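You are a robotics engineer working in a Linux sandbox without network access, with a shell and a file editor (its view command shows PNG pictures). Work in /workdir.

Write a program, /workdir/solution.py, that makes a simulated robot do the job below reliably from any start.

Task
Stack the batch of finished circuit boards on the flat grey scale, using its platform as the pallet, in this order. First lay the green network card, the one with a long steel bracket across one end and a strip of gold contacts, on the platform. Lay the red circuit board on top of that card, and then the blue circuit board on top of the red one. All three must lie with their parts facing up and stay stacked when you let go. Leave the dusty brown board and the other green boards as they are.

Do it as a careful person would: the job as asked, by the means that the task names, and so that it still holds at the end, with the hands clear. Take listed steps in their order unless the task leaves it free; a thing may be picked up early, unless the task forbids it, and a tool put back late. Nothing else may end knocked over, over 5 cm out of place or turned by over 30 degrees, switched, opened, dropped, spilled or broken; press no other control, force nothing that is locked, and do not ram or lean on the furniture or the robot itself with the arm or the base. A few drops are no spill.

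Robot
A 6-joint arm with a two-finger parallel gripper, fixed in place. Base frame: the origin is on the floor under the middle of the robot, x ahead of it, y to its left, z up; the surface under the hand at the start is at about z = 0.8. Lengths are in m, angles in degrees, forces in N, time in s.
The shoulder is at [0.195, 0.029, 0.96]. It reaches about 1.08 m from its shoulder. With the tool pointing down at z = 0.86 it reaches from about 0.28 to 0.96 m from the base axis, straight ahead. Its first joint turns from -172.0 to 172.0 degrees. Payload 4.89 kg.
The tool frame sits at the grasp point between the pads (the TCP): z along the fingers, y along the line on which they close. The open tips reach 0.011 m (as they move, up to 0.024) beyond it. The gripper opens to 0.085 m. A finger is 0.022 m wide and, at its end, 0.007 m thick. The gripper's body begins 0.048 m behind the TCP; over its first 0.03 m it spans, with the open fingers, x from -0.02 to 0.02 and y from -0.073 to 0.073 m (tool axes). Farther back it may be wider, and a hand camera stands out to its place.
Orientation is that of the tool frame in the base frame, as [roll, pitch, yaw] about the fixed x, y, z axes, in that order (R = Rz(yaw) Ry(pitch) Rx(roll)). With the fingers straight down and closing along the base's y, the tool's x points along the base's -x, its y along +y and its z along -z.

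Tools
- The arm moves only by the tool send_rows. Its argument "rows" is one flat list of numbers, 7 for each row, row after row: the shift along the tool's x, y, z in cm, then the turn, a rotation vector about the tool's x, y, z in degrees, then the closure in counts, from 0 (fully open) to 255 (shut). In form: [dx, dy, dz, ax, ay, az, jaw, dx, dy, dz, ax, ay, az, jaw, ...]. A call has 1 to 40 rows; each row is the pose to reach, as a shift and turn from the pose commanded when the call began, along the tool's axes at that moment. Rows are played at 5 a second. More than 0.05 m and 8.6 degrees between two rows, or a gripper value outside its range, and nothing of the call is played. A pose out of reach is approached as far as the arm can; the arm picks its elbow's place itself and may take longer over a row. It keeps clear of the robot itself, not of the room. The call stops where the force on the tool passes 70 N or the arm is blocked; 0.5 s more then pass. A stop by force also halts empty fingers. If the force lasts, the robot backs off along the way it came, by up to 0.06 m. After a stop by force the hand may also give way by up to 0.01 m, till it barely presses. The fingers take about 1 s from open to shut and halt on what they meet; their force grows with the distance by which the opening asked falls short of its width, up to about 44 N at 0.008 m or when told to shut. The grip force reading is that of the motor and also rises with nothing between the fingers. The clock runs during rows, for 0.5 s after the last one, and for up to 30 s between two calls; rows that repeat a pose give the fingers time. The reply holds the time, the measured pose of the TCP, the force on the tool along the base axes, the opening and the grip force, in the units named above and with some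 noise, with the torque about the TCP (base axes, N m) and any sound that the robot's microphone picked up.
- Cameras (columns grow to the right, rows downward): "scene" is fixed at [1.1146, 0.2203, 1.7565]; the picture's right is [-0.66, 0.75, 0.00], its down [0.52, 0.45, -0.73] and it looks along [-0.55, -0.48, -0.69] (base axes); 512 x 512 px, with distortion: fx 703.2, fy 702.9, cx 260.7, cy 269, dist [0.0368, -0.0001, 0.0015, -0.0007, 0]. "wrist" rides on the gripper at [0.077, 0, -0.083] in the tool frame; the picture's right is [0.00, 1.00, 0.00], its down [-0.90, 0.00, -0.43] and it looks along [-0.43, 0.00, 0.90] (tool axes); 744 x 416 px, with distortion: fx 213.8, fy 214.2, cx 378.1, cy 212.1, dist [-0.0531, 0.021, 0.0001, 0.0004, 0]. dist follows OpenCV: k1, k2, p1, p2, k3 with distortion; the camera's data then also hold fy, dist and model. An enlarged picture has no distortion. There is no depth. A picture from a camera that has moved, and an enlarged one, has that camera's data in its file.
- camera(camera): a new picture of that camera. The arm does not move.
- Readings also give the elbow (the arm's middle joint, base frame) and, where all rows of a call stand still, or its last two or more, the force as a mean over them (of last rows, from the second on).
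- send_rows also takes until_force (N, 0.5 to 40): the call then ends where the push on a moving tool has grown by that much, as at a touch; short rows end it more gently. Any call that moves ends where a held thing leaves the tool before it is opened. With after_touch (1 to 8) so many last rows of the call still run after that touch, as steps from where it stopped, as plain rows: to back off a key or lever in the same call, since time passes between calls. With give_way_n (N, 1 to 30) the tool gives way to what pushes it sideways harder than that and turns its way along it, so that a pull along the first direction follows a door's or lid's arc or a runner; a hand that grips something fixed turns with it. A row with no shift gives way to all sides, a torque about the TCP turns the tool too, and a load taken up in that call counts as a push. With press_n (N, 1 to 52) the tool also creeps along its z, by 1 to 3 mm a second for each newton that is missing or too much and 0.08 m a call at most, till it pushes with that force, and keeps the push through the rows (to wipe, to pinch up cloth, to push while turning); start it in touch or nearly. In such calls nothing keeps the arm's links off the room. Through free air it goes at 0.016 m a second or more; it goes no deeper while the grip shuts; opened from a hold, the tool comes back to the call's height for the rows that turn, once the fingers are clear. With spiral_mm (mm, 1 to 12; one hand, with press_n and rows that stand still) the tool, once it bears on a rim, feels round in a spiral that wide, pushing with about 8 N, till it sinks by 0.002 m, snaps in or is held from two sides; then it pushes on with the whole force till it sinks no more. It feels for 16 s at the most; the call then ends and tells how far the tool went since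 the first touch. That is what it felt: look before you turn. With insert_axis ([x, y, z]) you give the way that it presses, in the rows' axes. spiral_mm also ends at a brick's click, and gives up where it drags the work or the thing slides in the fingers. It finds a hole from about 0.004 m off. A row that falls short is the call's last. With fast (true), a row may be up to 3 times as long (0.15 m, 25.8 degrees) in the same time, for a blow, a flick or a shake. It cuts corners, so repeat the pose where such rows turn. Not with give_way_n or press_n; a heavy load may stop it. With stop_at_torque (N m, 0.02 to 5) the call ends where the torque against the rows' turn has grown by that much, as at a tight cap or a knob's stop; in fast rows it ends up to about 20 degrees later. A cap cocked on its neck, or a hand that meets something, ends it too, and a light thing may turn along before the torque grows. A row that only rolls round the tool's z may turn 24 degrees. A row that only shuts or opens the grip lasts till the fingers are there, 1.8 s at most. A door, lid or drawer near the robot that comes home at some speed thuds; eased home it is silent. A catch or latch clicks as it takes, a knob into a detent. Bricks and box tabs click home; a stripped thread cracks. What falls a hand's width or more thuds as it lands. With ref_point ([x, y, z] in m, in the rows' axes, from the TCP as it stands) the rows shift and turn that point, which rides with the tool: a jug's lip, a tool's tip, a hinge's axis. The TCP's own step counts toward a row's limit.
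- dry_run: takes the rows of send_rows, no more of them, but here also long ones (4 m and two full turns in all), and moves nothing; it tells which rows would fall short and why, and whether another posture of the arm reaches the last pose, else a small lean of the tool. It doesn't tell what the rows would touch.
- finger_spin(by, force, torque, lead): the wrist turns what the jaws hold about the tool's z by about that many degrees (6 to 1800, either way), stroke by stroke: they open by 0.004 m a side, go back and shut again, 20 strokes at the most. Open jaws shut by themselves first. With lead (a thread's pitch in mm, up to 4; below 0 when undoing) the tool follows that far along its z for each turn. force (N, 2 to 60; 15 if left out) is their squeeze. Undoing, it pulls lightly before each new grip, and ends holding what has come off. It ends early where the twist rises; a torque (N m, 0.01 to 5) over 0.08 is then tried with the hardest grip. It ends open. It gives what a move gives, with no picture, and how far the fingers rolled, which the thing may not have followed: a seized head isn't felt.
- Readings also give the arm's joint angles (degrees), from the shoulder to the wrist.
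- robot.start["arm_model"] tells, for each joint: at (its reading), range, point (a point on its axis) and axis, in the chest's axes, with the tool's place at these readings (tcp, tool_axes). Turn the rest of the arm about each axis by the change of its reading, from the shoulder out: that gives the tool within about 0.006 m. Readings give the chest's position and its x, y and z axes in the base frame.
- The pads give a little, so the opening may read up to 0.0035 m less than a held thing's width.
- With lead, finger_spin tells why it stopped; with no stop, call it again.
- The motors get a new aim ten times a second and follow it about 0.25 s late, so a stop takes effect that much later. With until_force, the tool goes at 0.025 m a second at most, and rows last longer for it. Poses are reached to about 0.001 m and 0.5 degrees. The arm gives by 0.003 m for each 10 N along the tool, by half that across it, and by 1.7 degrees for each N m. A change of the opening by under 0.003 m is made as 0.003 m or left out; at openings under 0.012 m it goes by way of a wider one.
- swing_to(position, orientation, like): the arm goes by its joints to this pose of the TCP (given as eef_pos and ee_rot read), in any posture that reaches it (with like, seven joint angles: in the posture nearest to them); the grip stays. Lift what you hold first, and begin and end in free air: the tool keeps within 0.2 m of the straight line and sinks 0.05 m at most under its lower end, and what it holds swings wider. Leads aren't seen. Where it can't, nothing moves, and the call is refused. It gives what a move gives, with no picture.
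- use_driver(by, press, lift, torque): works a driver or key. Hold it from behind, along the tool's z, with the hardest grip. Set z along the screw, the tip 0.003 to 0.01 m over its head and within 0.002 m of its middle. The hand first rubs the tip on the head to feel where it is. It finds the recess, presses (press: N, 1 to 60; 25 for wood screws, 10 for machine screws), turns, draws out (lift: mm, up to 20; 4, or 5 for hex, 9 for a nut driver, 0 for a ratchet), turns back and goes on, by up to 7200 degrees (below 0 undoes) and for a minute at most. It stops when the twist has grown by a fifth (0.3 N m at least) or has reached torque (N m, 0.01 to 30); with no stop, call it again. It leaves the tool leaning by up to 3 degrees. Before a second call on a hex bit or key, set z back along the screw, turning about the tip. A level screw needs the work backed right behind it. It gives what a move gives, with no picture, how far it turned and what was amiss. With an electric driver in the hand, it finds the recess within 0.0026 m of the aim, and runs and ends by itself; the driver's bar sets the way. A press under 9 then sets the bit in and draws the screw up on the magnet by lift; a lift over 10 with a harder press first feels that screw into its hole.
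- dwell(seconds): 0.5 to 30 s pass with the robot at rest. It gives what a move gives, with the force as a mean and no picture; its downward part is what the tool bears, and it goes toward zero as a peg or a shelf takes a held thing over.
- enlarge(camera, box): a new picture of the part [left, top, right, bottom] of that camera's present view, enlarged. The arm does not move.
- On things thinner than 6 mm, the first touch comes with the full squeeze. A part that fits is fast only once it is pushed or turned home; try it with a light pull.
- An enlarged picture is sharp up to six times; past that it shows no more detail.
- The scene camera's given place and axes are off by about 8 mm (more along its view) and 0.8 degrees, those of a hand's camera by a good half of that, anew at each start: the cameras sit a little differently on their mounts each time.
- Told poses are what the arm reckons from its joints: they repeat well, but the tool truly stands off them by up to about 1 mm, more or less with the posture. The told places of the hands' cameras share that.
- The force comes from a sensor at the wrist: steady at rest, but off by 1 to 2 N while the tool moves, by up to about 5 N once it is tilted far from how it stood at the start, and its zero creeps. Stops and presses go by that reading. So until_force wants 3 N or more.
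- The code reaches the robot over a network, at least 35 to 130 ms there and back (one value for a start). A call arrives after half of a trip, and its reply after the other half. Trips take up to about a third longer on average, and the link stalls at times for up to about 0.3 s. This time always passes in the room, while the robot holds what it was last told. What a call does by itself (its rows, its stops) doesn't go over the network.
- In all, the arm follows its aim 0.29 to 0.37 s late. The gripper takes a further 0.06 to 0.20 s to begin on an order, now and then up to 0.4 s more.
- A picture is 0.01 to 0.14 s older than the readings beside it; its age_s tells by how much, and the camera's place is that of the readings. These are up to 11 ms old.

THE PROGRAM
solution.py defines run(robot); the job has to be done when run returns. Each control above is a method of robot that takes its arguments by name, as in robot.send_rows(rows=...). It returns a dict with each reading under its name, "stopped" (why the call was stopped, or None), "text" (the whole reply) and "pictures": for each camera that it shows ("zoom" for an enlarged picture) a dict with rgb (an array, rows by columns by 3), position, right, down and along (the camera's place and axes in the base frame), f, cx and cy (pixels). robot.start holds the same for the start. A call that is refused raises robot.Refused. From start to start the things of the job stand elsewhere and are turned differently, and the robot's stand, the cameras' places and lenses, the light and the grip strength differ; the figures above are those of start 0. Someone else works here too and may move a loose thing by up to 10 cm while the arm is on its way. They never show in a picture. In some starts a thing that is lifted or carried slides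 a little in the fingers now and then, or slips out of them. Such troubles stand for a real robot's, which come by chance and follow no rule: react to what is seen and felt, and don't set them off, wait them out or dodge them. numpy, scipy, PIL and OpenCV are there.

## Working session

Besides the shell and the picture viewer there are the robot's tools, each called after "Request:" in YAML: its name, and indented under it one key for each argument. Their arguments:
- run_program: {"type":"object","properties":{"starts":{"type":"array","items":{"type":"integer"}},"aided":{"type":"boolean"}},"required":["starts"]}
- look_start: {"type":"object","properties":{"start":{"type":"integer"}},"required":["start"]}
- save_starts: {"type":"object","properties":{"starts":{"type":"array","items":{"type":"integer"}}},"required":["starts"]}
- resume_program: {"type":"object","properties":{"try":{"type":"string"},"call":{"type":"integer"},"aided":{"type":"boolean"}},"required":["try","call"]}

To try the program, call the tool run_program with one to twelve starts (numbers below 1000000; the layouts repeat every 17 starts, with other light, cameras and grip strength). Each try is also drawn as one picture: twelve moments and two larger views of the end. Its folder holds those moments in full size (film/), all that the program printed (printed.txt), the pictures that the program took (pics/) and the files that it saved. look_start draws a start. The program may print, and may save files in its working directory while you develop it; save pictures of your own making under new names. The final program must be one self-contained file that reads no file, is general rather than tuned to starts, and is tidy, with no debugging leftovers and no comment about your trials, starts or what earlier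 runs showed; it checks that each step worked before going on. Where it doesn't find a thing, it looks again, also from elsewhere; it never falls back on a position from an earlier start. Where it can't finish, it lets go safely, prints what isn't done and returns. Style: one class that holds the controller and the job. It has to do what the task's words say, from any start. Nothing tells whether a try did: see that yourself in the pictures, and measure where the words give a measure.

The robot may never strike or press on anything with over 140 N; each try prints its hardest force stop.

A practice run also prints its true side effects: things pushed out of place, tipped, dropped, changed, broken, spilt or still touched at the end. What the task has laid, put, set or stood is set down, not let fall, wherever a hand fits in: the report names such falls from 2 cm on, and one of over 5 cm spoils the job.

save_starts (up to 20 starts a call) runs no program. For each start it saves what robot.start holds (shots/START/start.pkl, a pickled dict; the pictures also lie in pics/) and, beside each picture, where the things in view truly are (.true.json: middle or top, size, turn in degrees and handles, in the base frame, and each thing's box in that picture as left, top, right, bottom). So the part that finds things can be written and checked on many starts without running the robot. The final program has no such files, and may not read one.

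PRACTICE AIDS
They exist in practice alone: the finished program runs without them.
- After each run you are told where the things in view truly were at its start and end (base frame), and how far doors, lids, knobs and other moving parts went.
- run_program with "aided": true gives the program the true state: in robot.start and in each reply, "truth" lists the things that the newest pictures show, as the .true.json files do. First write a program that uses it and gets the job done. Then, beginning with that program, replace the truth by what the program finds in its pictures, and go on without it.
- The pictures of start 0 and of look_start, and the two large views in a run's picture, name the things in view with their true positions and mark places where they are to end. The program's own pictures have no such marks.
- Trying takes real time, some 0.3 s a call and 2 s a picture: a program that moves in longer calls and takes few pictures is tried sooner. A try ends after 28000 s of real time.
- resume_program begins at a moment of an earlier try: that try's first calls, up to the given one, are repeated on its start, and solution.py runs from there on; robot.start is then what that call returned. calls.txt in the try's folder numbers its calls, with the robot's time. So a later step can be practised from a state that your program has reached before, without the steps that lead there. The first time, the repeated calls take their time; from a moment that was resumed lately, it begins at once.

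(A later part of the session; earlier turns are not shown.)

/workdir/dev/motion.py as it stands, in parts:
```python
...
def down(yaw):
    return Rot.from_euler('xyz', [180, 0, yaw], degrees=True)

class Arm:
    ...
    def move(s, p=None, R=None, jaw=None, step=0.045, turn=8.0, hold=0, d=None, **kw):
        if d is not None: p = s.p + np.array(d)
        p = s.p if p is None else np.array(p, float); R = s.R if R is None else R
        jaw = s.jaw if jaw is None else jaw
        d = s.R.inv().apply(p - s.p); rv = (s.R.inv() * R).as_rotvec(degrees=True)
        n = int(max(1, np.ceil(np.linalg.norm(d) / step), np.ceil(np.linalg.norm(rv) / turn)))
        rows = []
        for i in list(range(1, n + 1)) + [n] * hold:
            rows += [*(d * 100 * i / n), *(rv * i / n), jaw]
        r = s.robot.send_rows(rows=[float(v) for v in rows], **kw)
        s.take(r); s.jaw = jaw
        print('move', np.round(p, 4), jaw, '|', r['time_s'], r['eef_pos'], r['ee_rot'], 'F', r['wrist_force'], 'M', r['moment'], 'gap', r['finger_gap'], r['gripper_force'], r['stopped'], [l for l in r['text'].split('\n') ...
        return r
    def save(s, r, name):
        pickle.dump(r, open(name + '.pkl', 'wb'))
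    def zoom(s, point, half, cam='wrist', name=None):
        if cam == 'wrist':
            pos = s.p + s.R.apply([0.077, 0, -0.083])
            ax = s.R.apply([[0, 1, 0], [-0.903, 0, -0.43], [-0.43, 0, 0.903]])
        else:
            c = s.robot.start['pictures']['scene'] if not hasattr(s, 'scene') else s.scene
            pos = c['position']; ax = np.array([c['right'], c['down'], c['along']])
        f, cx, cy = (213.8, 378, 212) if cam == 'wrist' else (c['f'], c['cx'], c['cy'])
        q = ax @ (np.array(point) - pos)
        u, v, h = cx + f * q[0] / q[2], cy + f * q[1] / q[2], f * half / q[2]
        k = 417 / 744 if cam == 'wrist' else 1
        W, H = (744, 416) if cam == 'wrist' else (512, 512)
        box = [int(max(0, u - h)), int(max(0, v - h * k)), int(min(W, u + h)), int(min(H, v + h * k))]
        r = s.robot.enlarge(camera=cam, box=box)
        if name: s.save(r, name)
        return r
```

View /workdir/pics/a.png

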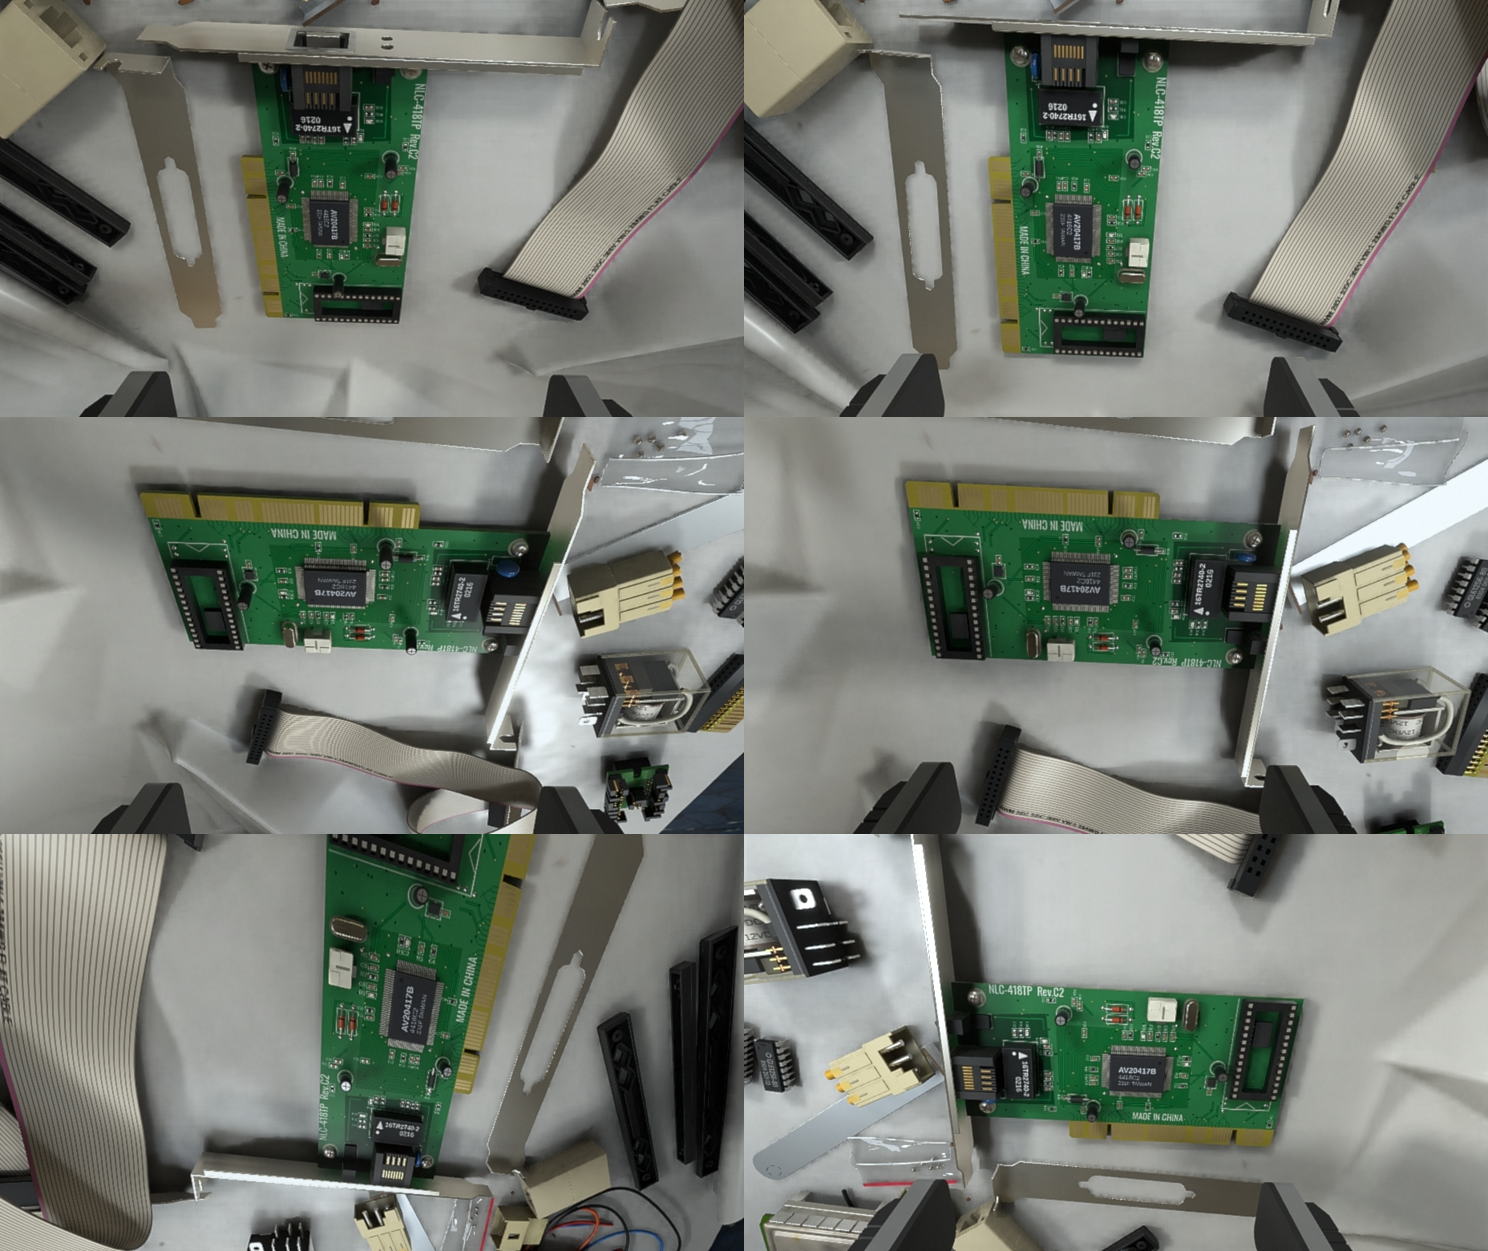

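```bash
cd /workdir; cat > dev/geo.py <<'EOF'
import numpy as np, cv2, pickle
def project(c, P):
    q = (np.asarray(P) - c['position']) @ np.array([c['right'], c['down'], c['along']]).T
    x, y = q[..., 0] / q[..., 2], q[..., 1] / q[..., 2]
    if 'dist' in c:
        k1, k2, p1, p2, k3 = c['dist']; r2 = x * x + y * y
        k = 1 + r2 * (k1 + r2 * (k2 + r2 * k3))
        x, y = x * k + 2 * p1 * x * y + p2 * (r2 + 2 * x * x), y * k + p1 * (r2 + 2 * y * y) + 2 * p2 * x * y
    return np.stack([c['cx'] + c['f'] * x, c['cy'] + c.get('fy', c['f']) * y], -1)
def ortho(c, centre, yaw, z, half, res):
    hx, hy = (half, half) if np.isscalar(half) else half
    xs = np.arange(-hx, hx + res / 2, res); ys = np.arange(hy, -hy - res / 2, -res)
    X, Y = np.meshgrid(xs, ys); a = np.radians(yaw)
    P = np.stack([centre[0] + X * np.cos(a) - Y * np.sin(a), centre[1] + X * np.sin(a) + Y * np.cos(a), np.full_like(X, z)], -1)
    uv = project(c, P).astype(np.float32)
    return cv2.remap(c['rgb'], uv[..., 0], uv[..., 1], cv2.INTER_LINEAR)
def grid(im, half, res, step=0.01):
    hx, hy = (half, half) if np.isscalar(half) else half
    im = im.copy()
    for k in range(-20, 21):
        x = int(round((k * step + hx) / res)); y = int(round((hy - k * step) / res))
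        o = im.copy(); cv2.line(o, (x, 0), (x, im.shape[0]), (255, 0, 255), 1); cv2.line(o, (0, y), (im.shape[1], y), (255, 0, 255), 1)
        im = cv2.addWeighted(im, 0.7, o, 0.3, 0)
        cv2.putText(im, str(int(round(k * step * 1000))), (x + 1, 10), 0, 0.33, (255, 0, 0)); cv2.putText(im, str(int(round(k * step * 1000))), (0, y - 1), 0, 0.33, (255, 0, 0))
    return im
def load(f): return pickle.load(open(f, 'rb'))
EOF
python3 -c "
import sys; sys.path.insert(0,'dev')
from geo import *
from PIL import Image
ims=[]
for n in ['135_0','225_0','45_0','225_-25']:
    c=load(f'runs/003_start0/card_{n}.pkl')['pictures']['zoom']
    ims.append(grid(ortho(c,[0.82,-0.385],-47,0.805,(0.075,0.065),0.00022),(0.075,0.065),0.00022))
Image.fromarray(np.vstack([np.hstack(ims[:2]),np.hstack(ims[2:])])).save('pics/a.png')
"
```

```text
(no output)
```

View /workdir/pics/a.png

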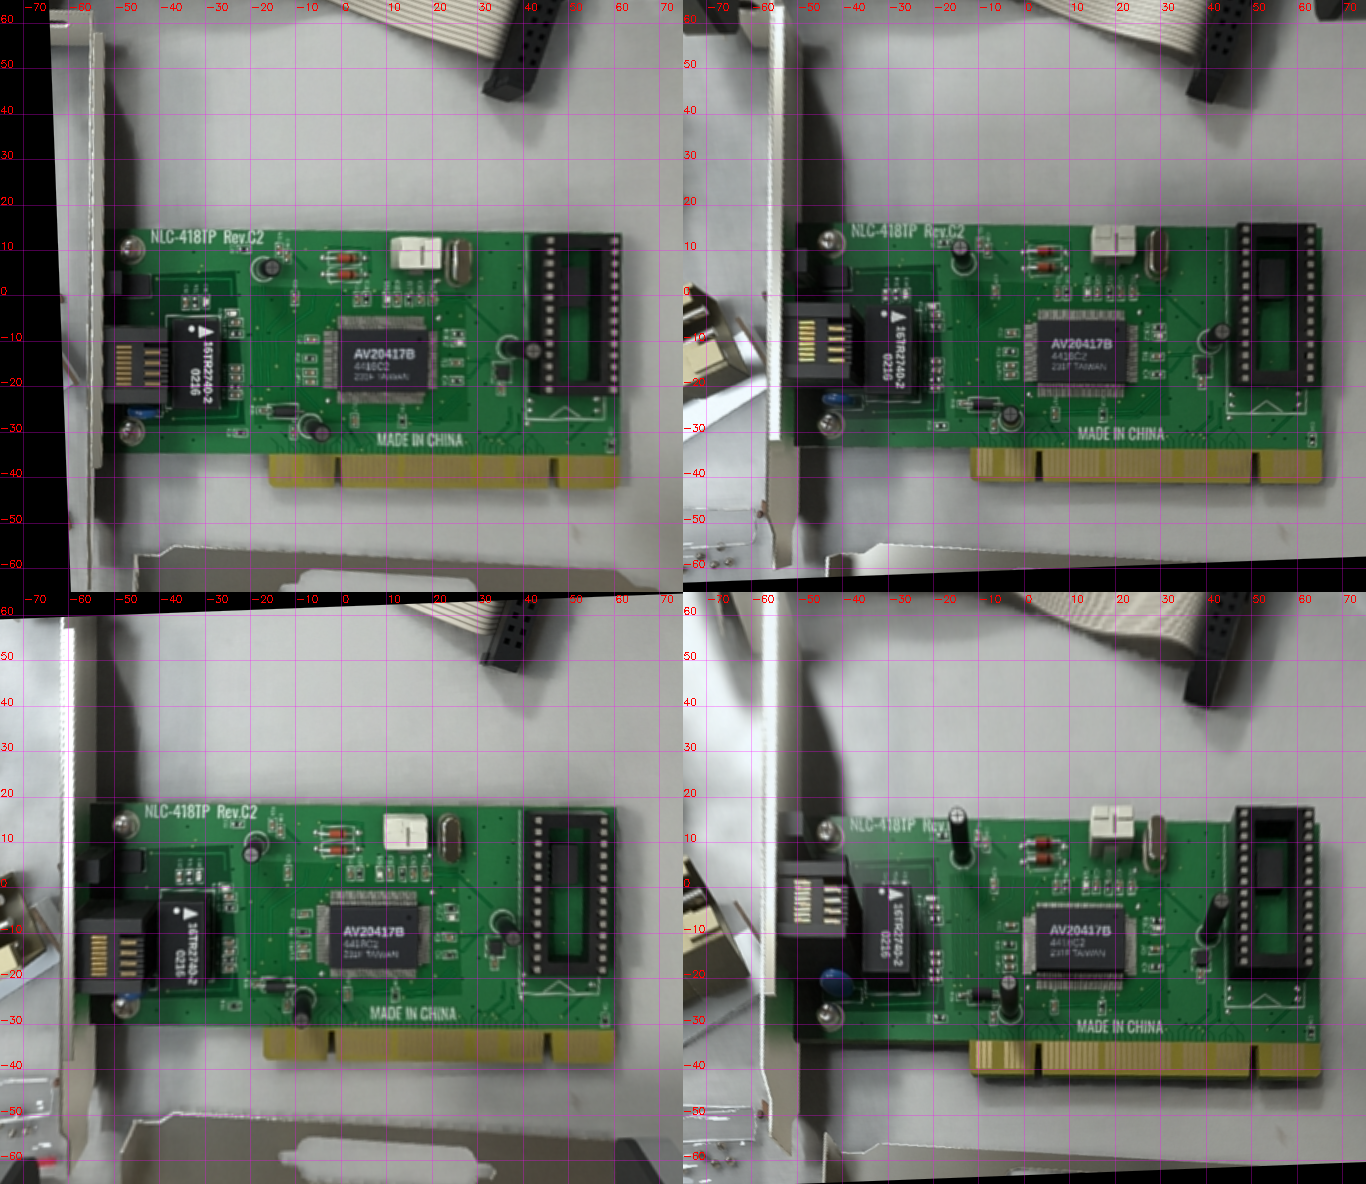

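```bash
cd /workdir && cat dev/motion.py > solution.py; cat >> solution.py <<'EOF'

GAP = [0.0352, 0.0452, 0.0504, 0.0552, 0.0604, 0.0652, 0.0704, 0.0752, 0.0804, 0.0853]
TIP = [0.0233, 0.0218, 0.0210, 0.0202, 0.0191, 0.0177, 0.0164, 0.0148, 0.0129, 0.0110]
def tip(g): return float(np.interp(g, GAP, TIP))
def counts(g): return int(round(np.clip((0.0853 - g) / 0.000334, 0, 255)))
def rot(yaw, v):
    a = np.radians(yaw); return np.array([v[0] * np.cos(a) - v[1] * np.sin(a), v[0] * np.sin(a) + v[1] * np.cos(a)])
def near(yaw, ref): return ref + (yaw - ref + 90) % 180 - 90

def truth(a):
    r = a.robot.camera(camera='scene')
    T = {t['name']: t for t in r['truth']}
    for n in ['network card', 'donor board', 'blue circuit board']:
        if n in T: print('   T', n, T[n]['centre'], T[n]['yaw'], T[n]['tilt'], T[n]['foot_top_z'])
    return T

def transfer(a, name, xy, yaw, width, to, toyaw, toz):
    pre = min(0.0853, width + 0.014)
    a.move([a.p[0], a.p[1], 0.9])
    a.move([*xy, 0.88], down(yaw), jaw=counts(pre))
    a.move([*xy, 0.83], down(yaw))
    a.move([*xy, 0.80], down(yaw), step=0.004, until_force=4)
    a.move(d=[0, 0, tip(width) - tip(pre) + 0.0004])
    a.save(a.robot.camera(camera='wrist'), name + '_pre')
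    a.move(jaw=counts(width - 0.012), hold=2)
    a.move(hold=2)
    a.move(d=[0, 0, 0.03], step=0.01)
    a.move(hold=3)
    a.save(a.robot.camera(camera='wrist'), name + '_held')
    a.zoom(a.p - [0, 0, 0.015], 0.08, 'scene', name + '_side')
    truth(a)
    a.move([a.p[0], a.p[1], 0.89])
    a.move([*to, 0.89], down(toyaw))
    a.move([*to, toz + 0.03], down(toyaw))
    truth(a)
    a.move([*to, toz], down(toyaw), step=0.003, until_force=3)
    truth(a)
    a.move(jaw=counts(pre), hold=2)
    a.move(d=[0, 0, 0.05], step=0.01)
    truth(a)
    a.zoom([*to, 0.83], 0.1, 'scene', name + '_after')

def run(robot):
    a = Arm(robot)
    T = {t['name']: t for t in robot.start['truth']}
    t = T['network card']; cy = t['yaw'] + 90
    g = np.array(t['centre'][:2]) + rot(cy, [-0.002, -0.0112])
    pan = np.array(T['parts scale pan']['top'][:2])
    transfer(a, 'card', g, cy + 180, 0.0565, pan, cy + 180, 0.82)
    t = T['donor board']
    to = pan + rot(cy, [0.02, 0.002])
    transfer(a, 'red', t['centre'][:2], near(t['yaw'], 135), 0.070, to, cy + 180, 0.83)
    t = T['blue circuit board']
    transfer(a, 'blue', t['centre'][:2], near(t['yaw'], 135), 0.068, to, cy + 180, 0.84)
    a.move(d=[0, 0, 0.05])
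    robot.dwell(seconds=3)
    truth(a)
    R = down(225) * Rot.from_euler('y', -45, degrees=True)
    look = R.apply([-0.3, 0, 0.95]); c = np.array([*to, 0.83])
    p = c - look * 0.2 - R.apply([0.077, 0, -0.083])
    a.move([p[0], p[1], 0.96], R); a.move([p[0], p[1], max(p[2], 0.87)], R)
    a.zoom(c, 0.1, name='stack')
EOF
```

```text
(no output)
```

Request:
run_program:
  starts: [0]
  aided: true

```text
start 0: the program ran to its end; ended at 89 s after 75 calls; force stops 0; side effects: none; picture: runs/004_start0/film.png
truly, at the start (base frame, m): network card middle [0.82, -0.385, 0.811], turned -137.0 degrees; parts scale pan top [0.494, -0.239, 0.818], turned -135.0 degrees; donor board middle [0.177, -0.592, 0.805], turned 74.0 degrees; blue circuit board middle [0.447, -0.721, 0.805], turned 131.0 degrees; parts scale tare button middle [0.381, -0.204, 0.819], slid to -0.0 (shut 0.0, open 0.002); cell contact slider middle [0.453, -0.537, 0.839], slid to 0.0 (shut 0.0, open 0.007); cell tester load key middle [0.431, -0.585, 0.828], slid to -0.0 (shut 0.0, open 0.002); parts scale middle [0.481, -0.226, 0.809], turned -135.0 degrees; cell tester middle [0.456, -0.576, 0.821], turned -135.0 degrees; aa battery middle [0.377, -0.627, 0.807], turned -45.0 degrees; aa battery middle [0.358, -0.647, 0.807], turned -45.0 degrees; aa battery middle [0.338, -0.667, 0.807], turned -45.0 degrees; blue wire middle [0.643, -0.404, 0.804]; red wire middle [0.646, -0.388, 0.803]; black wire middle [0.65, -0.414, 0.808]; orange wire middle [0.652, -0.392, 0.805]
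truly, at the end (base frame, m): network card middle [0.502, -0.234, 0.827], turned -138.0 degrees; parts scale pan top [0.494, -0.239, 0.818], turned -135.0 degrees; donor board middle [0.182, -0.593, 0.805], turned 75.0 degrees; blue circuit board middle [0.414, -0.728, 0.805], turned 126.0 degrees; parts scale middle [0.481, -0.226, 0.809], turned -135.0 degrees; parts scale tare button middle [0.381, -0.204, 0.819], slid to -0.0 (shut 0.0, open 0.002); red wire middle [0.646, -0.388, 0.803]; tin signal modulator middle [0.661, -0.368, 0.813], turned -143.0 degrees; blue wire middle [0.643, -0.404, 0.804]; orange wire middle [0.652, -0.392, 0.805]; black wire middle [0.65, -0.414, 0.808]; black wire middle [0.657, -0.405, 0.807]; cell contact slider middle [0.453, -0.537, 0.839], slid to 0.0 (shut 0.0, open 0.007); 20-pin memory chip marked 006 middle [0.71, -0.285, 0.805], turned -147.0 degrees; 20-pin memory chip marked 005 middle [0.717, -0.293, 0.805], turned -157.0 degrees; nylon socket middle [0.707, -0.387, 0.809], turned -133.0 degrees
truly, parts that move: parts scale tare button slides from 0 (shut) to 2 (open) mm: -0 at the start, -0 to -0 on the way, -0 at the end; cell contact slider slides from 0 (shut) to 7 (open) mm: 0 at the start, 0 to 0 on the way, 0 at the end; cell tester load key slides from 0 (shut) to 2 (open) mm: -0 at the start, -0 to -0 on the way, -0 at the end; board preheater power switch slides from 0 (shut) to 12 (open) mm: 0 at the start, 0 to 0 on the way, 0 at the end; fume fan power switch slides from 0 (shut) to 12 (open) mm: 0 at the start, 0 to 0 on the way, 0 at the end
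, 0.805] 126.0 0 [0.8, 0.81]
move [ 0.4476 -0.7211  0.89  ] 88 | 69.1 [0.4472, -0.721, 0.8902] [-179.6, 0.2, 131.0] F [0.0, 0.4, 0.5] M [-0.06, 0.01, -0.01] gap 0.0555 0.1 None []
move [ 0.5091 -0.2523  0.89  ] 88 | 72.1 [0.5097, -0.2525, 0.8915] [179.8, 0.0, 132.8] F [0.0, 0.1, 0.5] M [-0.02, -0.01, -0.01] gap 0.0555 0.0 None []
move [ 0.5091 -0.2523  0.87  ] 88 | 73.0 [0.5099, -0.2527, 0.8702] [179.7, -0.1, 132.8] F [0.0, 0.1, 0.5] M [-0.01, -0.01, 0.0] gap 0.0555 0.1 None []
   T network card [0.504, -0.233, 0.827] -137.0 0 [0.818, 0.836]
   T donor board [0.182, -0.593, 0.805] 75.0 0 [0.8, 0.81]
   T blue circuit board [0.414, -0.728, 0.805] 126.0 0 [0.8, 0.81]
move [ 0.5091 -0.2523  0.84  ] 88 | 76.4 [0.5088, -0.2527, 0.8415] [-179.8, -0.1, 133.1] F [0.0, 0.5, 2.8] M [-0.04, 0.0, -0.01] gap 0.0555 0.1 stopped in row 11: the force on the tool changed by as much as was asked; the commanded pose now lies on the row's line, as far along as the tool got ["stopped in row 11: the force on the tool changed by as much as was asked; the commanded pose now lies on the row's line, as far along as the tool got"]
   T network card [0.504, -0.233, 0.828] -137.0 2 [0.816, 0.84]
   T donor board [0.182, -0.593, 0.805] 75.0 0 [0.8, 0.81]
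   T blue circuit board [0.414, -0.728, 0.805] 126.0 0 [0.8, 0.81]
move [ 0.5088 -0.2527  0.8415] 10 | 78.2 [0.5082, -0.2521, 0.8408] [-179.8, -0.1, 133.1] F [-0.1, 0.0, 0.7] M [-0.01, -0.01, -0.02] gap 0.0816 0.1 None ['mean force: [-0.12, 0.28, 1.1]']
move [ 0.5082 -0.2521  0.8908] 10 | 80.1 [0.5081, -0.252, 0.8911] [-179.8, -0.1, 133.1] F [-0.1, 0.5, 0.1] M [-0.07, -0.01, -0.02] gap 0.0816 0.0 None []
   T network card [0.502, -0.234, 0.827] -138.0 0 [0.818, 0.836]
   T donor board [0.182, -0.593, 0.805] 75.0 0 [0.8, 0.81]
   T blue circuit board [0.414, -0.728, 0.805] 126.0 0 [0.8, 0.81]
move [ 0.5081 -0.252   0.9411] 10 | 81.3 [0.5082, -0.2521, 0.9402] [-179.8, -0.1, 133.1] F [-0.2, 0.1, 0.2] M [-0.02, -0.02, -0.02] gap 0.0816 0.1 None []
   T network card [0.502, -0.234, 0.827] -138.0 0 [0.818, 0.836]
   T donor board [0.182, -0.593, 0.805] 75.0 0 [0.8, 0.81]
   T blue circuit board [0.414, -0.728, 0.805] 126.0 0 [0.8, 0.81]
move [ 0.4641 -0.2973  0.96  ] 10 | 88.3 [0.4647, -0.2973, 0.961] [-179.8, 45.0, -134.9] F [-3.8, 1.8, -1.6] M [-0.07, -0.49, -0.36] gap 0.0816 0.1 None []
move [ 0.4641 -0.2973  0.9177] 10 | 89.2 [0.4639, -0.297, 0.9172] [180.0, 45.1, -135.0] F [-3.2, 1.6, -1.7] M [-0.06, -0.46, -0.3] gap 0.0816 0.0 None []
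```

```bash
cd /workdir; sed -e 's/stopped in row \([0-9]*\): the force.*/STOP/' runs/004_start0/printed.txt | cut -c1-200 | grep -v "^   T" | sed -n 1,42p; python3 -c "
from PIL import Image
import pickle,glob
W=Image.new('RGB',(1488,417*3))
for i,n in enumerate(['card_pre','card_held','red_pre','red_held','blue_pre','blue_held']):
    W.paste(Image.fromarray(pickle.load(open(f'runs/004_start0/{n}.pkl','rb'))['pictures']['wrist']['rgb']),((i%2)*744,(i//2)*417))
W.save('pics/a.png')
"
```

```text
move [ 0.2764 -0.3726  0.9   ] 0 | 1.3 [0.2767, -0.3725, 0.8999] [179.9, -0.1, -180.0] F [-0.2, 0.2, 0.3] M [-0.05, -0.04, 0.0] gap 0.0853 0.0 None []
move [ 0.8104 -0.3912  0.88  ] 44 | 5.3 [0.8095, -0.3912, 0.8805] [-180.0, 0.3, 132.9] F [-0.4, 0.1, 0.1] M [-0.03, -0.05, 0.0] gap 0.0704 0.0 None []
move [ 0.8104 -0.3912  0.83  ] 44 | 6.4 [0.8106, -0.3917, 0.8301] [179.9, -0.2, 132.9] F [-0.1, 0.3, 0.6] M [-0.05, -0.01, -0.01] gap 0.0704 0.1 None []
move [ 0.8104 -0.3912  0.8   ] 44 | 8.2 [0.8105, -0.3914, 0.8178] [-180.0, -0.2, 132.9] F [0.4, 0.2, 1.5] M [-0.07, 0.0, 0.02] gap 0.0704 0.1 STOP
move [ 0.8105 -0.3914  0.8218] 44 | 10.0 [0.8113, -0.3907, 0.8213] [179.9, -0.2, 132.9] F [-0.1, 0.5, 0.4] M [-0.09, -0.01, -0.01] gap 0.0704 0.1 None []
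move [ 0.8113 -0.3907  0.8213] 122 | 11.9 [0.8113, -0.3907, 0.8215] [180.0, -0.2, 133.4] F [-0.5, 0.3, 1.2] M [0.0, -0.03, -0.02] gap 0.058 44.1 None ['mean force: [-0.36, 0.49, 0.69]']
move [ 0.8113 -0.3907  0.8215] 122 | 13.2 [0.8112, -0.3907, 0.8215] [180.0, -0.2, 133.4] F [-0.4, 0.5, 0.6] M [-0.13, -0.1, 0.0] gap 0.058 43.7 None ['mean force: [-0.43, 0.62, 1.05]']
move [ 0.8112 -0.3907  0.8515] 122 | 14.8 [0.8109, -0.3903, 0.8507] [179.9, -0.2, 133.4] F [-0.1, 0.2, -0.6] M [-0.03, -0.01, -0.01] gap 0.058 44.0 None []
move [ 0.8109 -0.3903  0.8507] 122 | 16.3 [0.8109, -0.3904, 0.8505] [179.9, -0.2, 133.4] F [-0.4, 0.1, -0.5] M [-0.02, -0.05, -0.02] gap 0.058 43.9 None ['mean force: [-0.13, 0.35, -0.54]']
move [ 0.8109 -0.3904  0.89  ] 122 | 17.4 [0.8107, -0.3907, 0.8898] [180.0, -0.2, 133.4] F [-0.3, 0.6, -0.5] M [-0.1, -0.03, -0.01] gap 0.058 43.6 None []
move [ 0.494 -0.239  0.89 ] 122 | 19.7 [0.4946, -0.2375, 0.8902] [-179.7, 0.0, 132.9] F [-0.5, 0.1, 0.2] M [-0.01, -0.07, 0.0] gap 0.058 44.3 None []
move [ 0.494 -0.239  0.85 ] 122 | 20.6 [0.4948, -0.2389, 0.8505] [179.8, 0.0, 132.9] F [-0.3, -0.1, 0.1] M [0.0, -0.04, 0.0] gap 0.058 43.7 None []
move [ 0.494 -0.239  0.82 ] 122 | 22.6 [0.4944, -0.2394, 0.8378] [179.9, -0.1, 132.9] F [-0.3, 0.1, 1.1] M [0.0, 0.03, -0.01] gap 0.058 44.1 STOP
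move [ 0.4944 -0.2394  0.8378] 44 | 24.4 [0.4939, -0.2389, 0.838] [179.9, -0.1, 132.9] F [-0.2, 0.2, 0.8] M [-0.04, -0.03, -0.01] gap 0.07 0.1 None ['mean force: [-0.28, 0.07, 0.72]']
move [ 0.4939 -0.2389  0.888 ] 44 | 26.3 [0.4939, -0.2387, 0.8886] [179.8, 0.0, 132.9] F [-0.3, 0.5, 0.5] M [-0.06, -0.04, -0.02] gap 0.07 0.1 None []
move [ 0.4939 -0.2387  0.9   ] 44 | 27.3 [0.4942, -0.2387, 0.8992] [179.9, -0.1, 132.9] F [-0.3, 0.5, 0.1] M [-0.08, -0.03, -0.02] gap 0.07 0.0 None []
move [ 0.177 -0.592  0.88 ] 4 | 30.2 [0.1765, -0.5924, 0.8804] [179.5, -0.2, 74.1] F [-0.3, -0.2, 0.3] M [0.03, -0.03, -0.01] gap 0.084 0.1 None []
move [ 0.177 -0.592  0.83 ] 4 | 31.3 [0.1771, -0.5922, 0.8301] [-179.5, 0.3, 74.1] F [0.2, 0.3, 0.2] M [-0.05, 0.03, 0.0] gap 0.084 0.1 None []
move [ 0.177 -0.592  0.8  ] 4 | 33.4 [0.1777, -0.5918, 0.8113] [-179.9, -0.1, 74.1] F [-0.2, 0.1, 1.6] M [0.0, -0.01, 0.02] gap 0.0844 0.2 STOP
move [ 0.1777 -0.5918  0.8167] 4 | 34.3 [0.1768, -0.5925, 0.8164] [-179.8, -0.1, 74.1] F [-0.5, 0.3, 0.4] M [-0.05, -0.07, -0.01] gap 0.084 0.0 None []
move [ 0.1768 -0.5925  0.8164] 82 | 36.8 [0.1763, -0.5928, 0.8221] [179.3, 0.4, 74.0] F [-2.3, 2.1, 7.1] M [-0.03, -0.22, 0.03] gap 0.0576 5.6 stopped in row 3: the held thing left the tool; the comma
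move [ 0.1763 -0.5928  0.8221] 82 | 38.1 [0.1767, -0.5932, 0.822] [179.2, 0.4, 74.0] F [-1.4, 1.4, 7.3] M [-0.07, -0.24, 0.01] gap 0.0576 5.7 None ['mean force: [-1.85, 1.74, 7.3]']
move [ 0.1767 -0.5932  0.852 ] 82 | 39.3 [0.1778, -0.5928, 0.8403] [179.7, 0.4, 74.0] F [-0.3, 0.2, 0.2] M [-0.04, -0.05, -0.02] gap 0.0564 0.2 stopped in row 3: the held thing left the tool; the comm
move [ 0.1778 -0.5928  0.8403] 82 | 40.8 [0.1779, -0.5929, 0.8403] [179.7, 0.4, 74.0] F [-0.4, 0.1, 0.0] M [-0.02, -0.07, -0.02] gap 0.0564 0.1 None ['mean force: [-0.55, 0.17, 0.04]']
move [ 0.1779 -0.5929  0.89  ] 82 | 42.1 [0.1779, -0.5929, 0.8899] [179.6, 0.4, 74.0] F [-0.4, 0.6, 0.1] M [-0.1, -0.05, -0.03] gap 0.0564 0.0 None []
move [ 0.5091 -0.2523  0.89  ] 82 | 45.9 [0.5089, -0.2526, 0.89] [179.8, 0.1, 133.0] F [-0.1, 0.0, 0.1] M [0.0, -0.02, -0.01] gap 0.0564 0.0 None []
move [ 0.5091 -0.2523  0.86  ] 82 | 47.7 [0.5095, -0.2525, 0.8597] [-179.7, -0.4, 133.0] F [-0.1, 0.2, 0.4] M [-0.04, -0.01, -0.01] gap 0.0564 0.0 None []
move [ 0.5091 -0.2523  0.83  ] 82 | 50.2 [0.5097, -0.2522, 0.8414] [-180.0, 0.0, 132.9] F [0.3, 0.1, 2.5] M [-0.03, 0.04, 0.0] gap 0.0564 0.1 STOP
move [ 0.5097 -0.2522  0.8414] 4 | 51.9 [0.5097, -0.2522, 0.8414] [-180.0, 0.0, 133.0] F [-0.2, 0.0, 0.5] M [-0.01, -0.02, 0.0] gap 0.0836 0.1 None ['mean force: [-0.12, -0.08, 0.65]']
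move [ 0.5097 -0.2522  0.8914] 4 | 53.9 [0.509, -0.2517, 0.8906] [-180.0, 0.1, 133.0] F [-0.2, 0.2, 0.0] M [-0.03, -0.03, -0.01] gap 0.0836 0.0 None []
move [ 0.509  -0.2517  0.9   ] 4 | 54.9 [0.5092, -0.2519, 0.9003] [-180.0, 0.1, 133.0] F [-0.2, 0.3, 0.2] M [-0.05, -0.01, -0.02] gap 0.0836 0.0 None []
move [ 0.447 -0.721  0.88 ] 10 | 57.8 [0.4461, -0.7214, 0.8798] [179.8, -0.1, 131.1] F [0.2, 0.1, 0.2] M [-0.04, 0.04, -0.01] gap 0.0836 0.1 None []
move [ 0.447 -0.721  0.83 ] 10 | 58.9 [0.4473, -0.721, 0.83] [179.9, 0.0, 131.0] F [-0.3, 0.0, 0.0] M [-0.02, -0.05, 0.0] gap 0.0836 0.0 None []
move [ 0.447 -0.721  0.8  ] 10 | 60.9 [0.4475, -0.7207, 0.8125] [-179.5, 0.0, 131.0] F [0.7, 0.5, 2.1] M [-0.06, 0.04, -0.01] gap 0.0836 0.2 STOP
move [ 0.4475 -0.7207  0.8176] 10 | 61.9 [0.4474, -0.7207, 0.8176] [-179.6, 0.1, 131.0] F [-0.1, 0.4, 0.1] M [-0.07, -0.01, -0.02] gap 0.0836 0.0 None []
move [ 0.4474 -0.7207  0.8176] 88 | 63.6 [0.4465, -0.722, 0.8206] [-179.2, 0.2, 131.0] F [-1.5, -1.2, 5.3] M [-0.14, 0.19, -0.01] gap 0.056 2.3 None ['mean force: [-1.5, -0.89, 3.79]']
move [ 0.4465 -0.722   0.8206] 88 | 64.9 [0.4466, -0.7219, 0.8207] [-179.2, 0.2, 131.0] F [-1.5, -0.9, 5.0] M [-0.14, 0.15, 0.0] gap 0.056 1.7 None ['mean force: [-1.65, -1.03, 5.19]']
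move [ 0.4466 -0.7219  0.8507] 88 | 66.4 [0.4475, -0.721, 0.8474] [-179.6, 0.1, 131.0] F [0.0, -0.1, -0.2] M [0.0, 0.01, -0.03] gap 0.0555 0.1 None []
move [ 0.4475 -0.721   0.8474] 88 | 67.9 [0.4476, -0.7211, 0.8474] [-179.6, 0.1, 131.0] F [0.1, 0.0, 0.0] M [0.0, 0.01, -0.02] gap 0.0555 0.0 None ['mean force: [0.05, 0.09, 0.08]']
move [ 0.4476 -0.7211  0.89  ] 88 | 69.1 [0.4472, -0.721, 0.8902] [-179.6, 0.2, 131.0] F [0.0, 0.4, 0.5] M [-0.06, 0.01, -0.01] gap 0.0555 0.1 None []
move [ 0.5091 -0.2523  0.89  ] 88 | 72.1 [0.5097, -0.2525, 0.8915] [179.8, 0.0, 132.8] F [0.0, 0.1, 0.5] M [-0.02, -0.01, -0.01] gap 0.0555 0.0 None []
move [ 0.5091 -0.2523  0.87  ] 88 | 73.0 [0.5099, -0.2527, 0.8702] [179.7, -0.1, 132.8] F [0.0, 0.1, 0.5] M [-0.01, -0.01, 0.0] gap 0.0555 0.1 None []
```

View /workdir/pics/a.png

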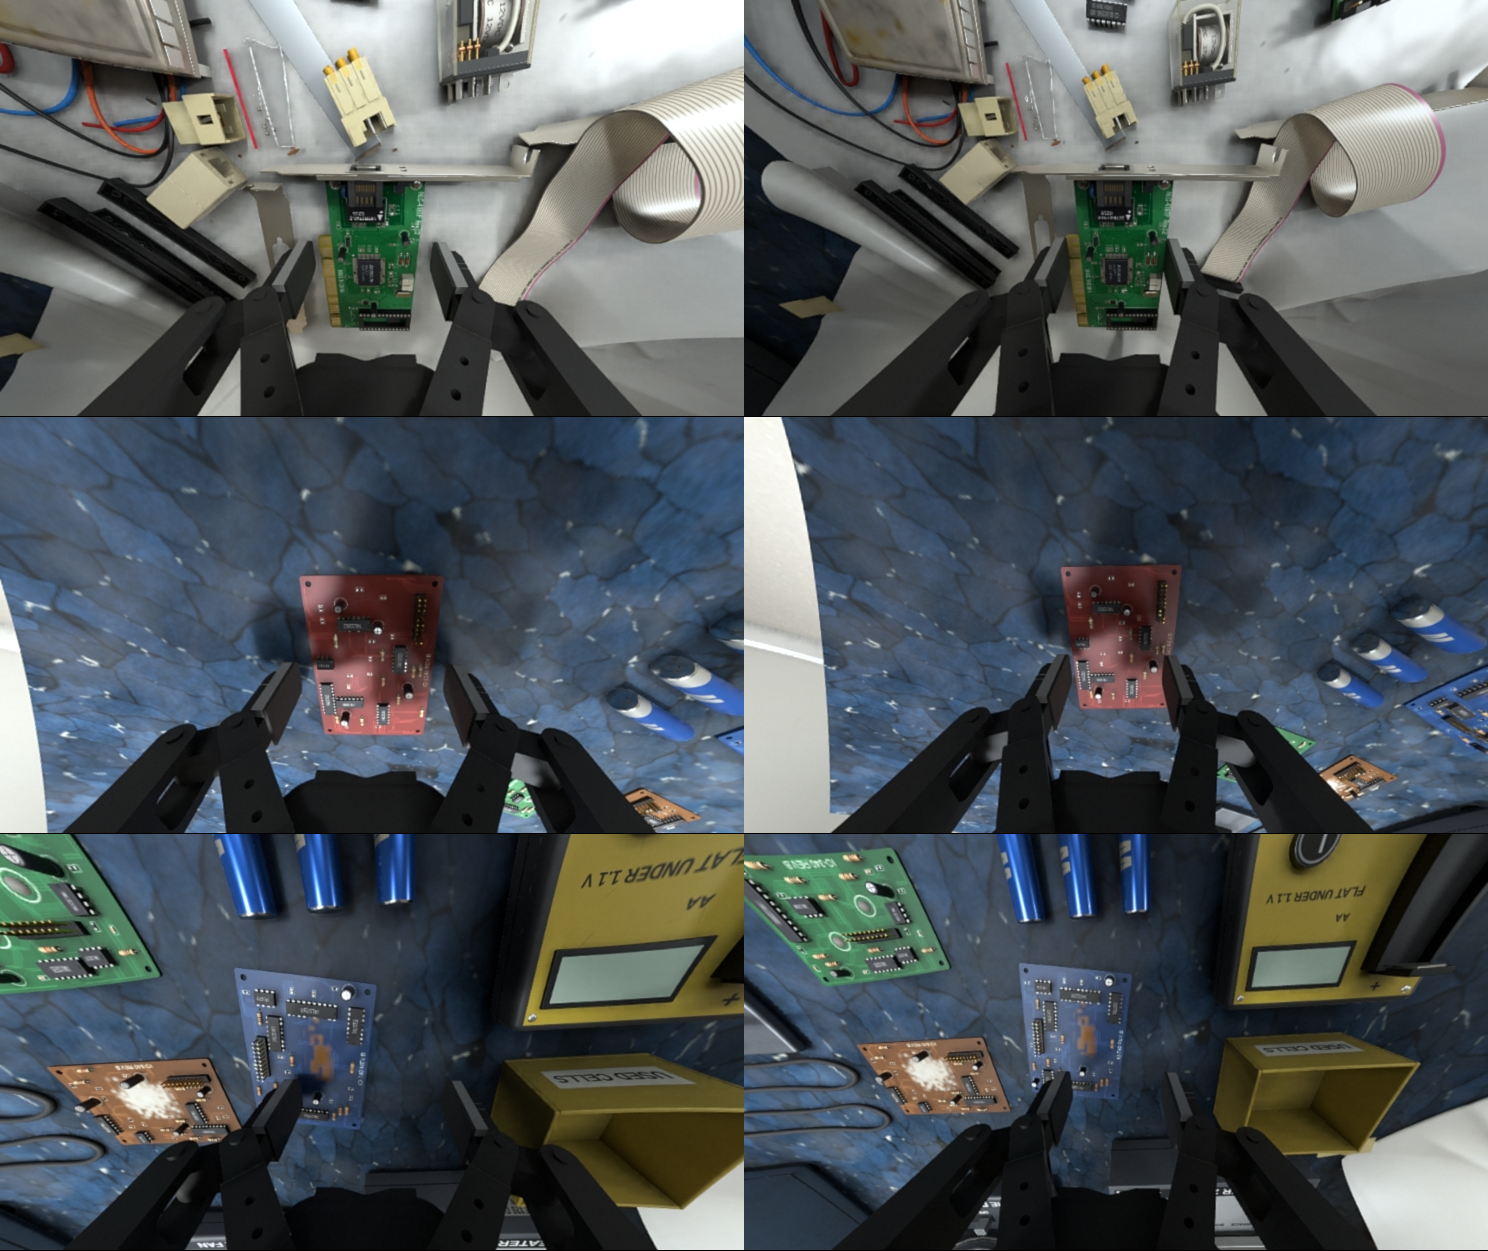

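```bash
cd /workdir && python3 - <<'EOF'
s=open('dev/motion.py').read()
s=s[:s.index("        print('move'")]+"""        if s.verbose: s.show('move')
        return r
    verbose = True
    def show(s, tag):
        r = s.last
        print(tag, s.jaw, r['time_s'], r['eef_pos'], r['ee_rot'], 'F', r.get('mean force', r['wrist_force']), 'M', r['moment'], 'gap', r['finger_gap'], r['gripper_force'], (r['stopped'] or '')[:48], 'REACH' if 'out of reach' in r['text'] else '')
"""+s[s.index("    def save"):]
s+='''
GAP = [0.0352, 0.0452, 0.0504, 0.0552, 0.0604, 0.0652, 0.0704, 0.0752, 0.0804, 0.0853]
TIP = [0.0233, 0.0218, 0.0210, 0.0202, 0.0191, 0.0177, 0.0164, 0.0148, 0.0129, 0.0110]
def tip(g): return float(np.interp(g, GAP, TIP))
def counts(g): return int(round(np.clip((0.0853 - g) / 0.000334, 0, 255)))
def rot(yaw, v):
    a = np.radians(yaw); return np.array([v[0] * np.cos(a) - v[1] * np.sin(a), v[0] * np.sin(a) + v[1] * np.cos(a)])
def near(yaw, ref): return ref + (yaw - ref + 90) % 180 - 90
def truth(a, names=('network card', 'donor board', 'blue circuit board'), cam='scene'):
    r = a.robot.camera(camera=cam)
    T = {t['name']: t for t in r['truth']}
    for n in names:
        if n in T: print('   T', n, T[n]['centre'], T[n]['yaw'], T[n]['tilt'], T[n]['foot_top_z'])
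    return T
'''
open('dev/motion.py','w').write(s)
EOF
cat dev/motion.py > solution.py; cat >> solution.py <<'EOF'

def run(robot):
    a = Arm(robot); a.verbose = False
    name = 'donor board'; width = 0.070
    t = truth(a, [name])[name]
    a.move([*t['centre'][:2], 0.88], down(near(t['yaw'], 135)))
    for pre, dz, sq in [(0.078, 0.0, 0.012), (0.078, -0.001, 0.012), (0.078, -0.002, 0.012), (0.078, -0.003, 0.012), (0.078, 0, 0.004), (0.078, -0.001, 0.004), (0.078, -0.002, 0.004), (0.078, 0.0005, 0.004)]:
        print('==', pre, dz, sq)
        t = truth(a, [name], 'wrist')[name]; xy = t['centre'][:2]; yaw = near(t['yaw'], 135)
        a.move([*xy, 0.826], down(yaw), jaw=counts(pre), hold=2)
        a.move([*xy, 0.80], down(yaw), step=0.003, until_force=3); a.show('touch')
        z0 = a.p[2]
        a.move(d=[0, 0, tip(width) - tip(pre) + dz], hold=2); a.show('back')
        a.move(jaw=counts(width - sq), hold=3); a.show('close')
        a.move(hold=2); a.show('hold')
        a.move(d=[0, 0, 0.015], step=0.005); a.show('lift')
        truth(a, [name], 'wrist')
        a.move(hold=4); a.show('hold')
        a.move([*a.p[:2], 0.81], step=0.003, until_force=3); a.show('down')
        a.move(jaw=0, hold=2)
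        a.move(d=[0, 0, 0.04])
EOF
```

```text
(no output)
```

Request:
run_program:
  starts: [0]
  aided: true

```text
start 0: the program ran to its end; ended at 129 s after 98 calls; force stops 0; side effects: none; picture: runs/005_start0/film.png
truly, at the start (base frame, m): network card middle [0.82, -0.385, 0.811], turned -137.0 degrees; parts scale pan top [0.494, -0.239, 0.818], turned -135.0 degrees; donor board middle [0.177, -0.592, 0.805], turned 74.0 degrees; blue circuit board middle [0.447, -0.721, 0.805], turned 131.0 degrees; parts scale tare button middle [0.381, -0.204, 0.819], slid to -0.0 (shut 0.0, open 0.002); cell contact slider middle [0.453, -0.537, 0.839], slid to 0.0 (shut 0.0, open 0.007); cell tester load key middle [0.431, -0.585, 0.828], slid to -0.0 (shut 0.0, open 0.002); parts scale middle [0.481, -0.226, 0.809], turned -135.0 degrees; cell tester middle [0.456, -0.576, 0.821], turned -135.0 degrees; aa battery middle [0.377, -0.627, 0.807], turned -45.0 degrees; aa battery middle [0.358, -0.647, 0.807], turned -45.0 degrees; aa battery middle [0.338, -0.667, 0.807], turned -45.0 degrees; blue wire middle [0.643, -0.404, 0.804]; red wire middle [0.646, -0.388, 0.803]; black wire middle [0.65, -0.414, 0.808]; orange wire middle [0.652, -0.392, 0.805]
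truly, at the end (base frame, m): network card middle [0.82, -0.385, 0.811], turned -137.0 degrees; parts scale pan top [0.494, -0.239, 0.818], turned -135.0 degrees; donor board middle [0.219, -0.664, 0.805], turned 77.0 degrees; blue circuit board middle [0.447, -0.721, 0.805], turned 131.0 degrees; board with two cracked joints middle [0.279, -0.753, 0.805], turned -131.0 degrees; aa battery middle [0.338, -0.667, 0.807], turned -45.0 degrees; solder reel middle [0.184, -0.799, 0.812], turned -127.0 degrees; aa battery middle [0.358, -0.647, 0.807], turned -45.0 degrees; aa battery middle [0.377, -0.627, 0.807], turned -45.0 degrees; brass tip cleaner middle [0.136, -0.85, 0.81], turned -135.0 degrees; brown circuit board middle [0.354, -0.827, 0.805], turned -135.0 degrees; cell tester load key middle [0.431, -0.585, 0.828], slid to -0.0 (shut 0.0, open 0.002); iron stand middle [0.198, -0.898, 0.825], turned -135.0 degrees; cell tester middle [0.456, -0.576, 0.821], turned -135.0 degrees; soldering iron middle [0.192, -0.904, 0.842], turned -135.0 degrees; cell contact slider middle [0.453, -0.537, 0.839], slid to 0.0 (shut 0.0, open 0.007)
truly, parts that move: parts scale tare button slides from 0 (shut) to 2 (open) mm: -0 at the start, -0 to -0 on the way, -0 at the end; cell contact slider slides from 0 (shut) to 7 (open) mm: 0 at the start, 0 to 0 on the way, 0 at the end; cell tester load key slides from 0 (shut) to 2 (open) mm: -0 at the start, -0 to -0 on the way, -0 at the end
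0 [0.8, 0.81]
hold 58 94.1 [0.2164, -0.6636, 0.8274] [180.0, 0.1, 76.8] F [-0.26, 0.18, -0.06] M [-0.02, -0.05, -0.02] gap 0.0656 0.1  
down 58 95.7 [0.2165, -0.6638, 0.8189] [180.0, 0.1, 76.8] F [-0.2, 0.0, 1.0] M [-0.02, -0.04, -0.01] gap 0.0656 0.1 stopped in row 5: the force on the tool changed  
== 0.078 -0.002 0.004
   T donor board [0.218, -0.664, 0.805] 77.0 0 [0.8, 0.81]
touch 22 101.6 [0.2181, -0.6643, 0.8133] [-179.9, 0.0, 76.9] F [0.0, -0.3, 1.3] M [-0.03, 0.02, 0.03] gap 0.0784 0.3 stopped in row 7: the force on the tool changed  
back 22 102.9 [0.2178, -0.664, 0.8141] [180.0, 0.0, 76.9] F [-0.19, 0.45, 0.6] M [-0.08, 0.02, 0.0] gap 0.0784 0.1  
close 58 105.0 [0.2178, -0.6644, 0.8187] [-179.9, 0.4, 77.3] F [-1.28, 0.71, 8.1] M [-0.02, 0.02, -0.01] gap 0.0648 3.4  
hold 58 106.3 [0.2179, -0.6644, 0.8187] [-179.9, 0.4, 77.3] F [-1.14, 0.37, 9.54] M [-0.02, 0.02, -0.01] gap 0.0648 3.5  
lift 58 107.5 [0.2179, -0.6643, 0.828] [-179.9, 0.2, 77.3] F [0.1, 0.1, 0.3] M [-0.02, 0.02, -0.02] gap 0.0643 0.1 stopped in row 4: the held thing left the tool;  
   T donor board [0.219, -0.664, 0.805] 77.0 0 [0.8, 0.81]
hold 58 109.3 [0.2179, -0.6643, 0.8281] [-179.9, 0.2, 77.3] F [-0.01, 0.07, 0.31] M [-0.01, 0.01, -0.03] gap 0.0643 0.1  
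down 58 111.0 [0.218, -0.6647, 0.8193] [-179.9, 0.1, 77.3] F [-0.2, -0.4, 1.2] M [0.02, -0.05, 0.0] gap 0.0643 0.1 stopped in row 6: the force on the tool changed  
== 0.078 0.0005 0.004
   T donor board [0.219, -0.664, 0.805] 77.0 0 [0.8, 0.81]
touch 22 116.9 [0.2189, -0.664, 0.8136] [-180.0, -0.1, 76.9] F [-0.2, 0.0, 1.8] M [-0.04, 0.02, -0.01] gap 0.0784 0.1 stopped in row 7: the force on the tool changed  
back 22 118.3 [0.219, -0.664, 0.8164] [179.9, -0.1, 76.9] F [-0.58, 0.23, 0.7] M [0.02, -0.1, -0.01] gap 0.0784 0.1  
close 58 120.2 [0.2188, -0.6641, 0.8183] [-179.9, -0.1, 76.9] F [-1.13, 0.59, 3.49] M [0.02, 0.03, -0.03] gap 0.0668 0.8  
hold 58 121.5 [0.2188, -0.6642, 0.8183] [-179.9, -0.1, 76.9] F [-1.04, 0.51, 4.27] M [0.02, 0.02, -0.03] gap 0.0668 1.5  
lift 58 123.0 [0.2189, -0.6639, 0.8315] [179.9, -0.2, 76.9] F [0.2, 0.3, 0.0] M [-0.04, 0.02, -0.02] gap 0.0664 0.0  
   T donor board [0.219, -0.664, 0.805] 77.0 0 [0.8, 0.81]
hold 58 124.8 [0.2189, -0.664, 0.8315] [179.9, -0.1, 76.9] F [-0.02, 0.29, -0.05] M [-0.03, 0.02, -0.02] gap 0.0664 0.2  
down 58 126.8 [0.2189, -0.6643, 0.8187] [179.9, -0.1, 76.9] F [-0.2, 0.2, 1.2] M [-0.06, -0.02, 0.01] gap 0.0664 0.0 stopped in row 7: the force on the tool changed
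```

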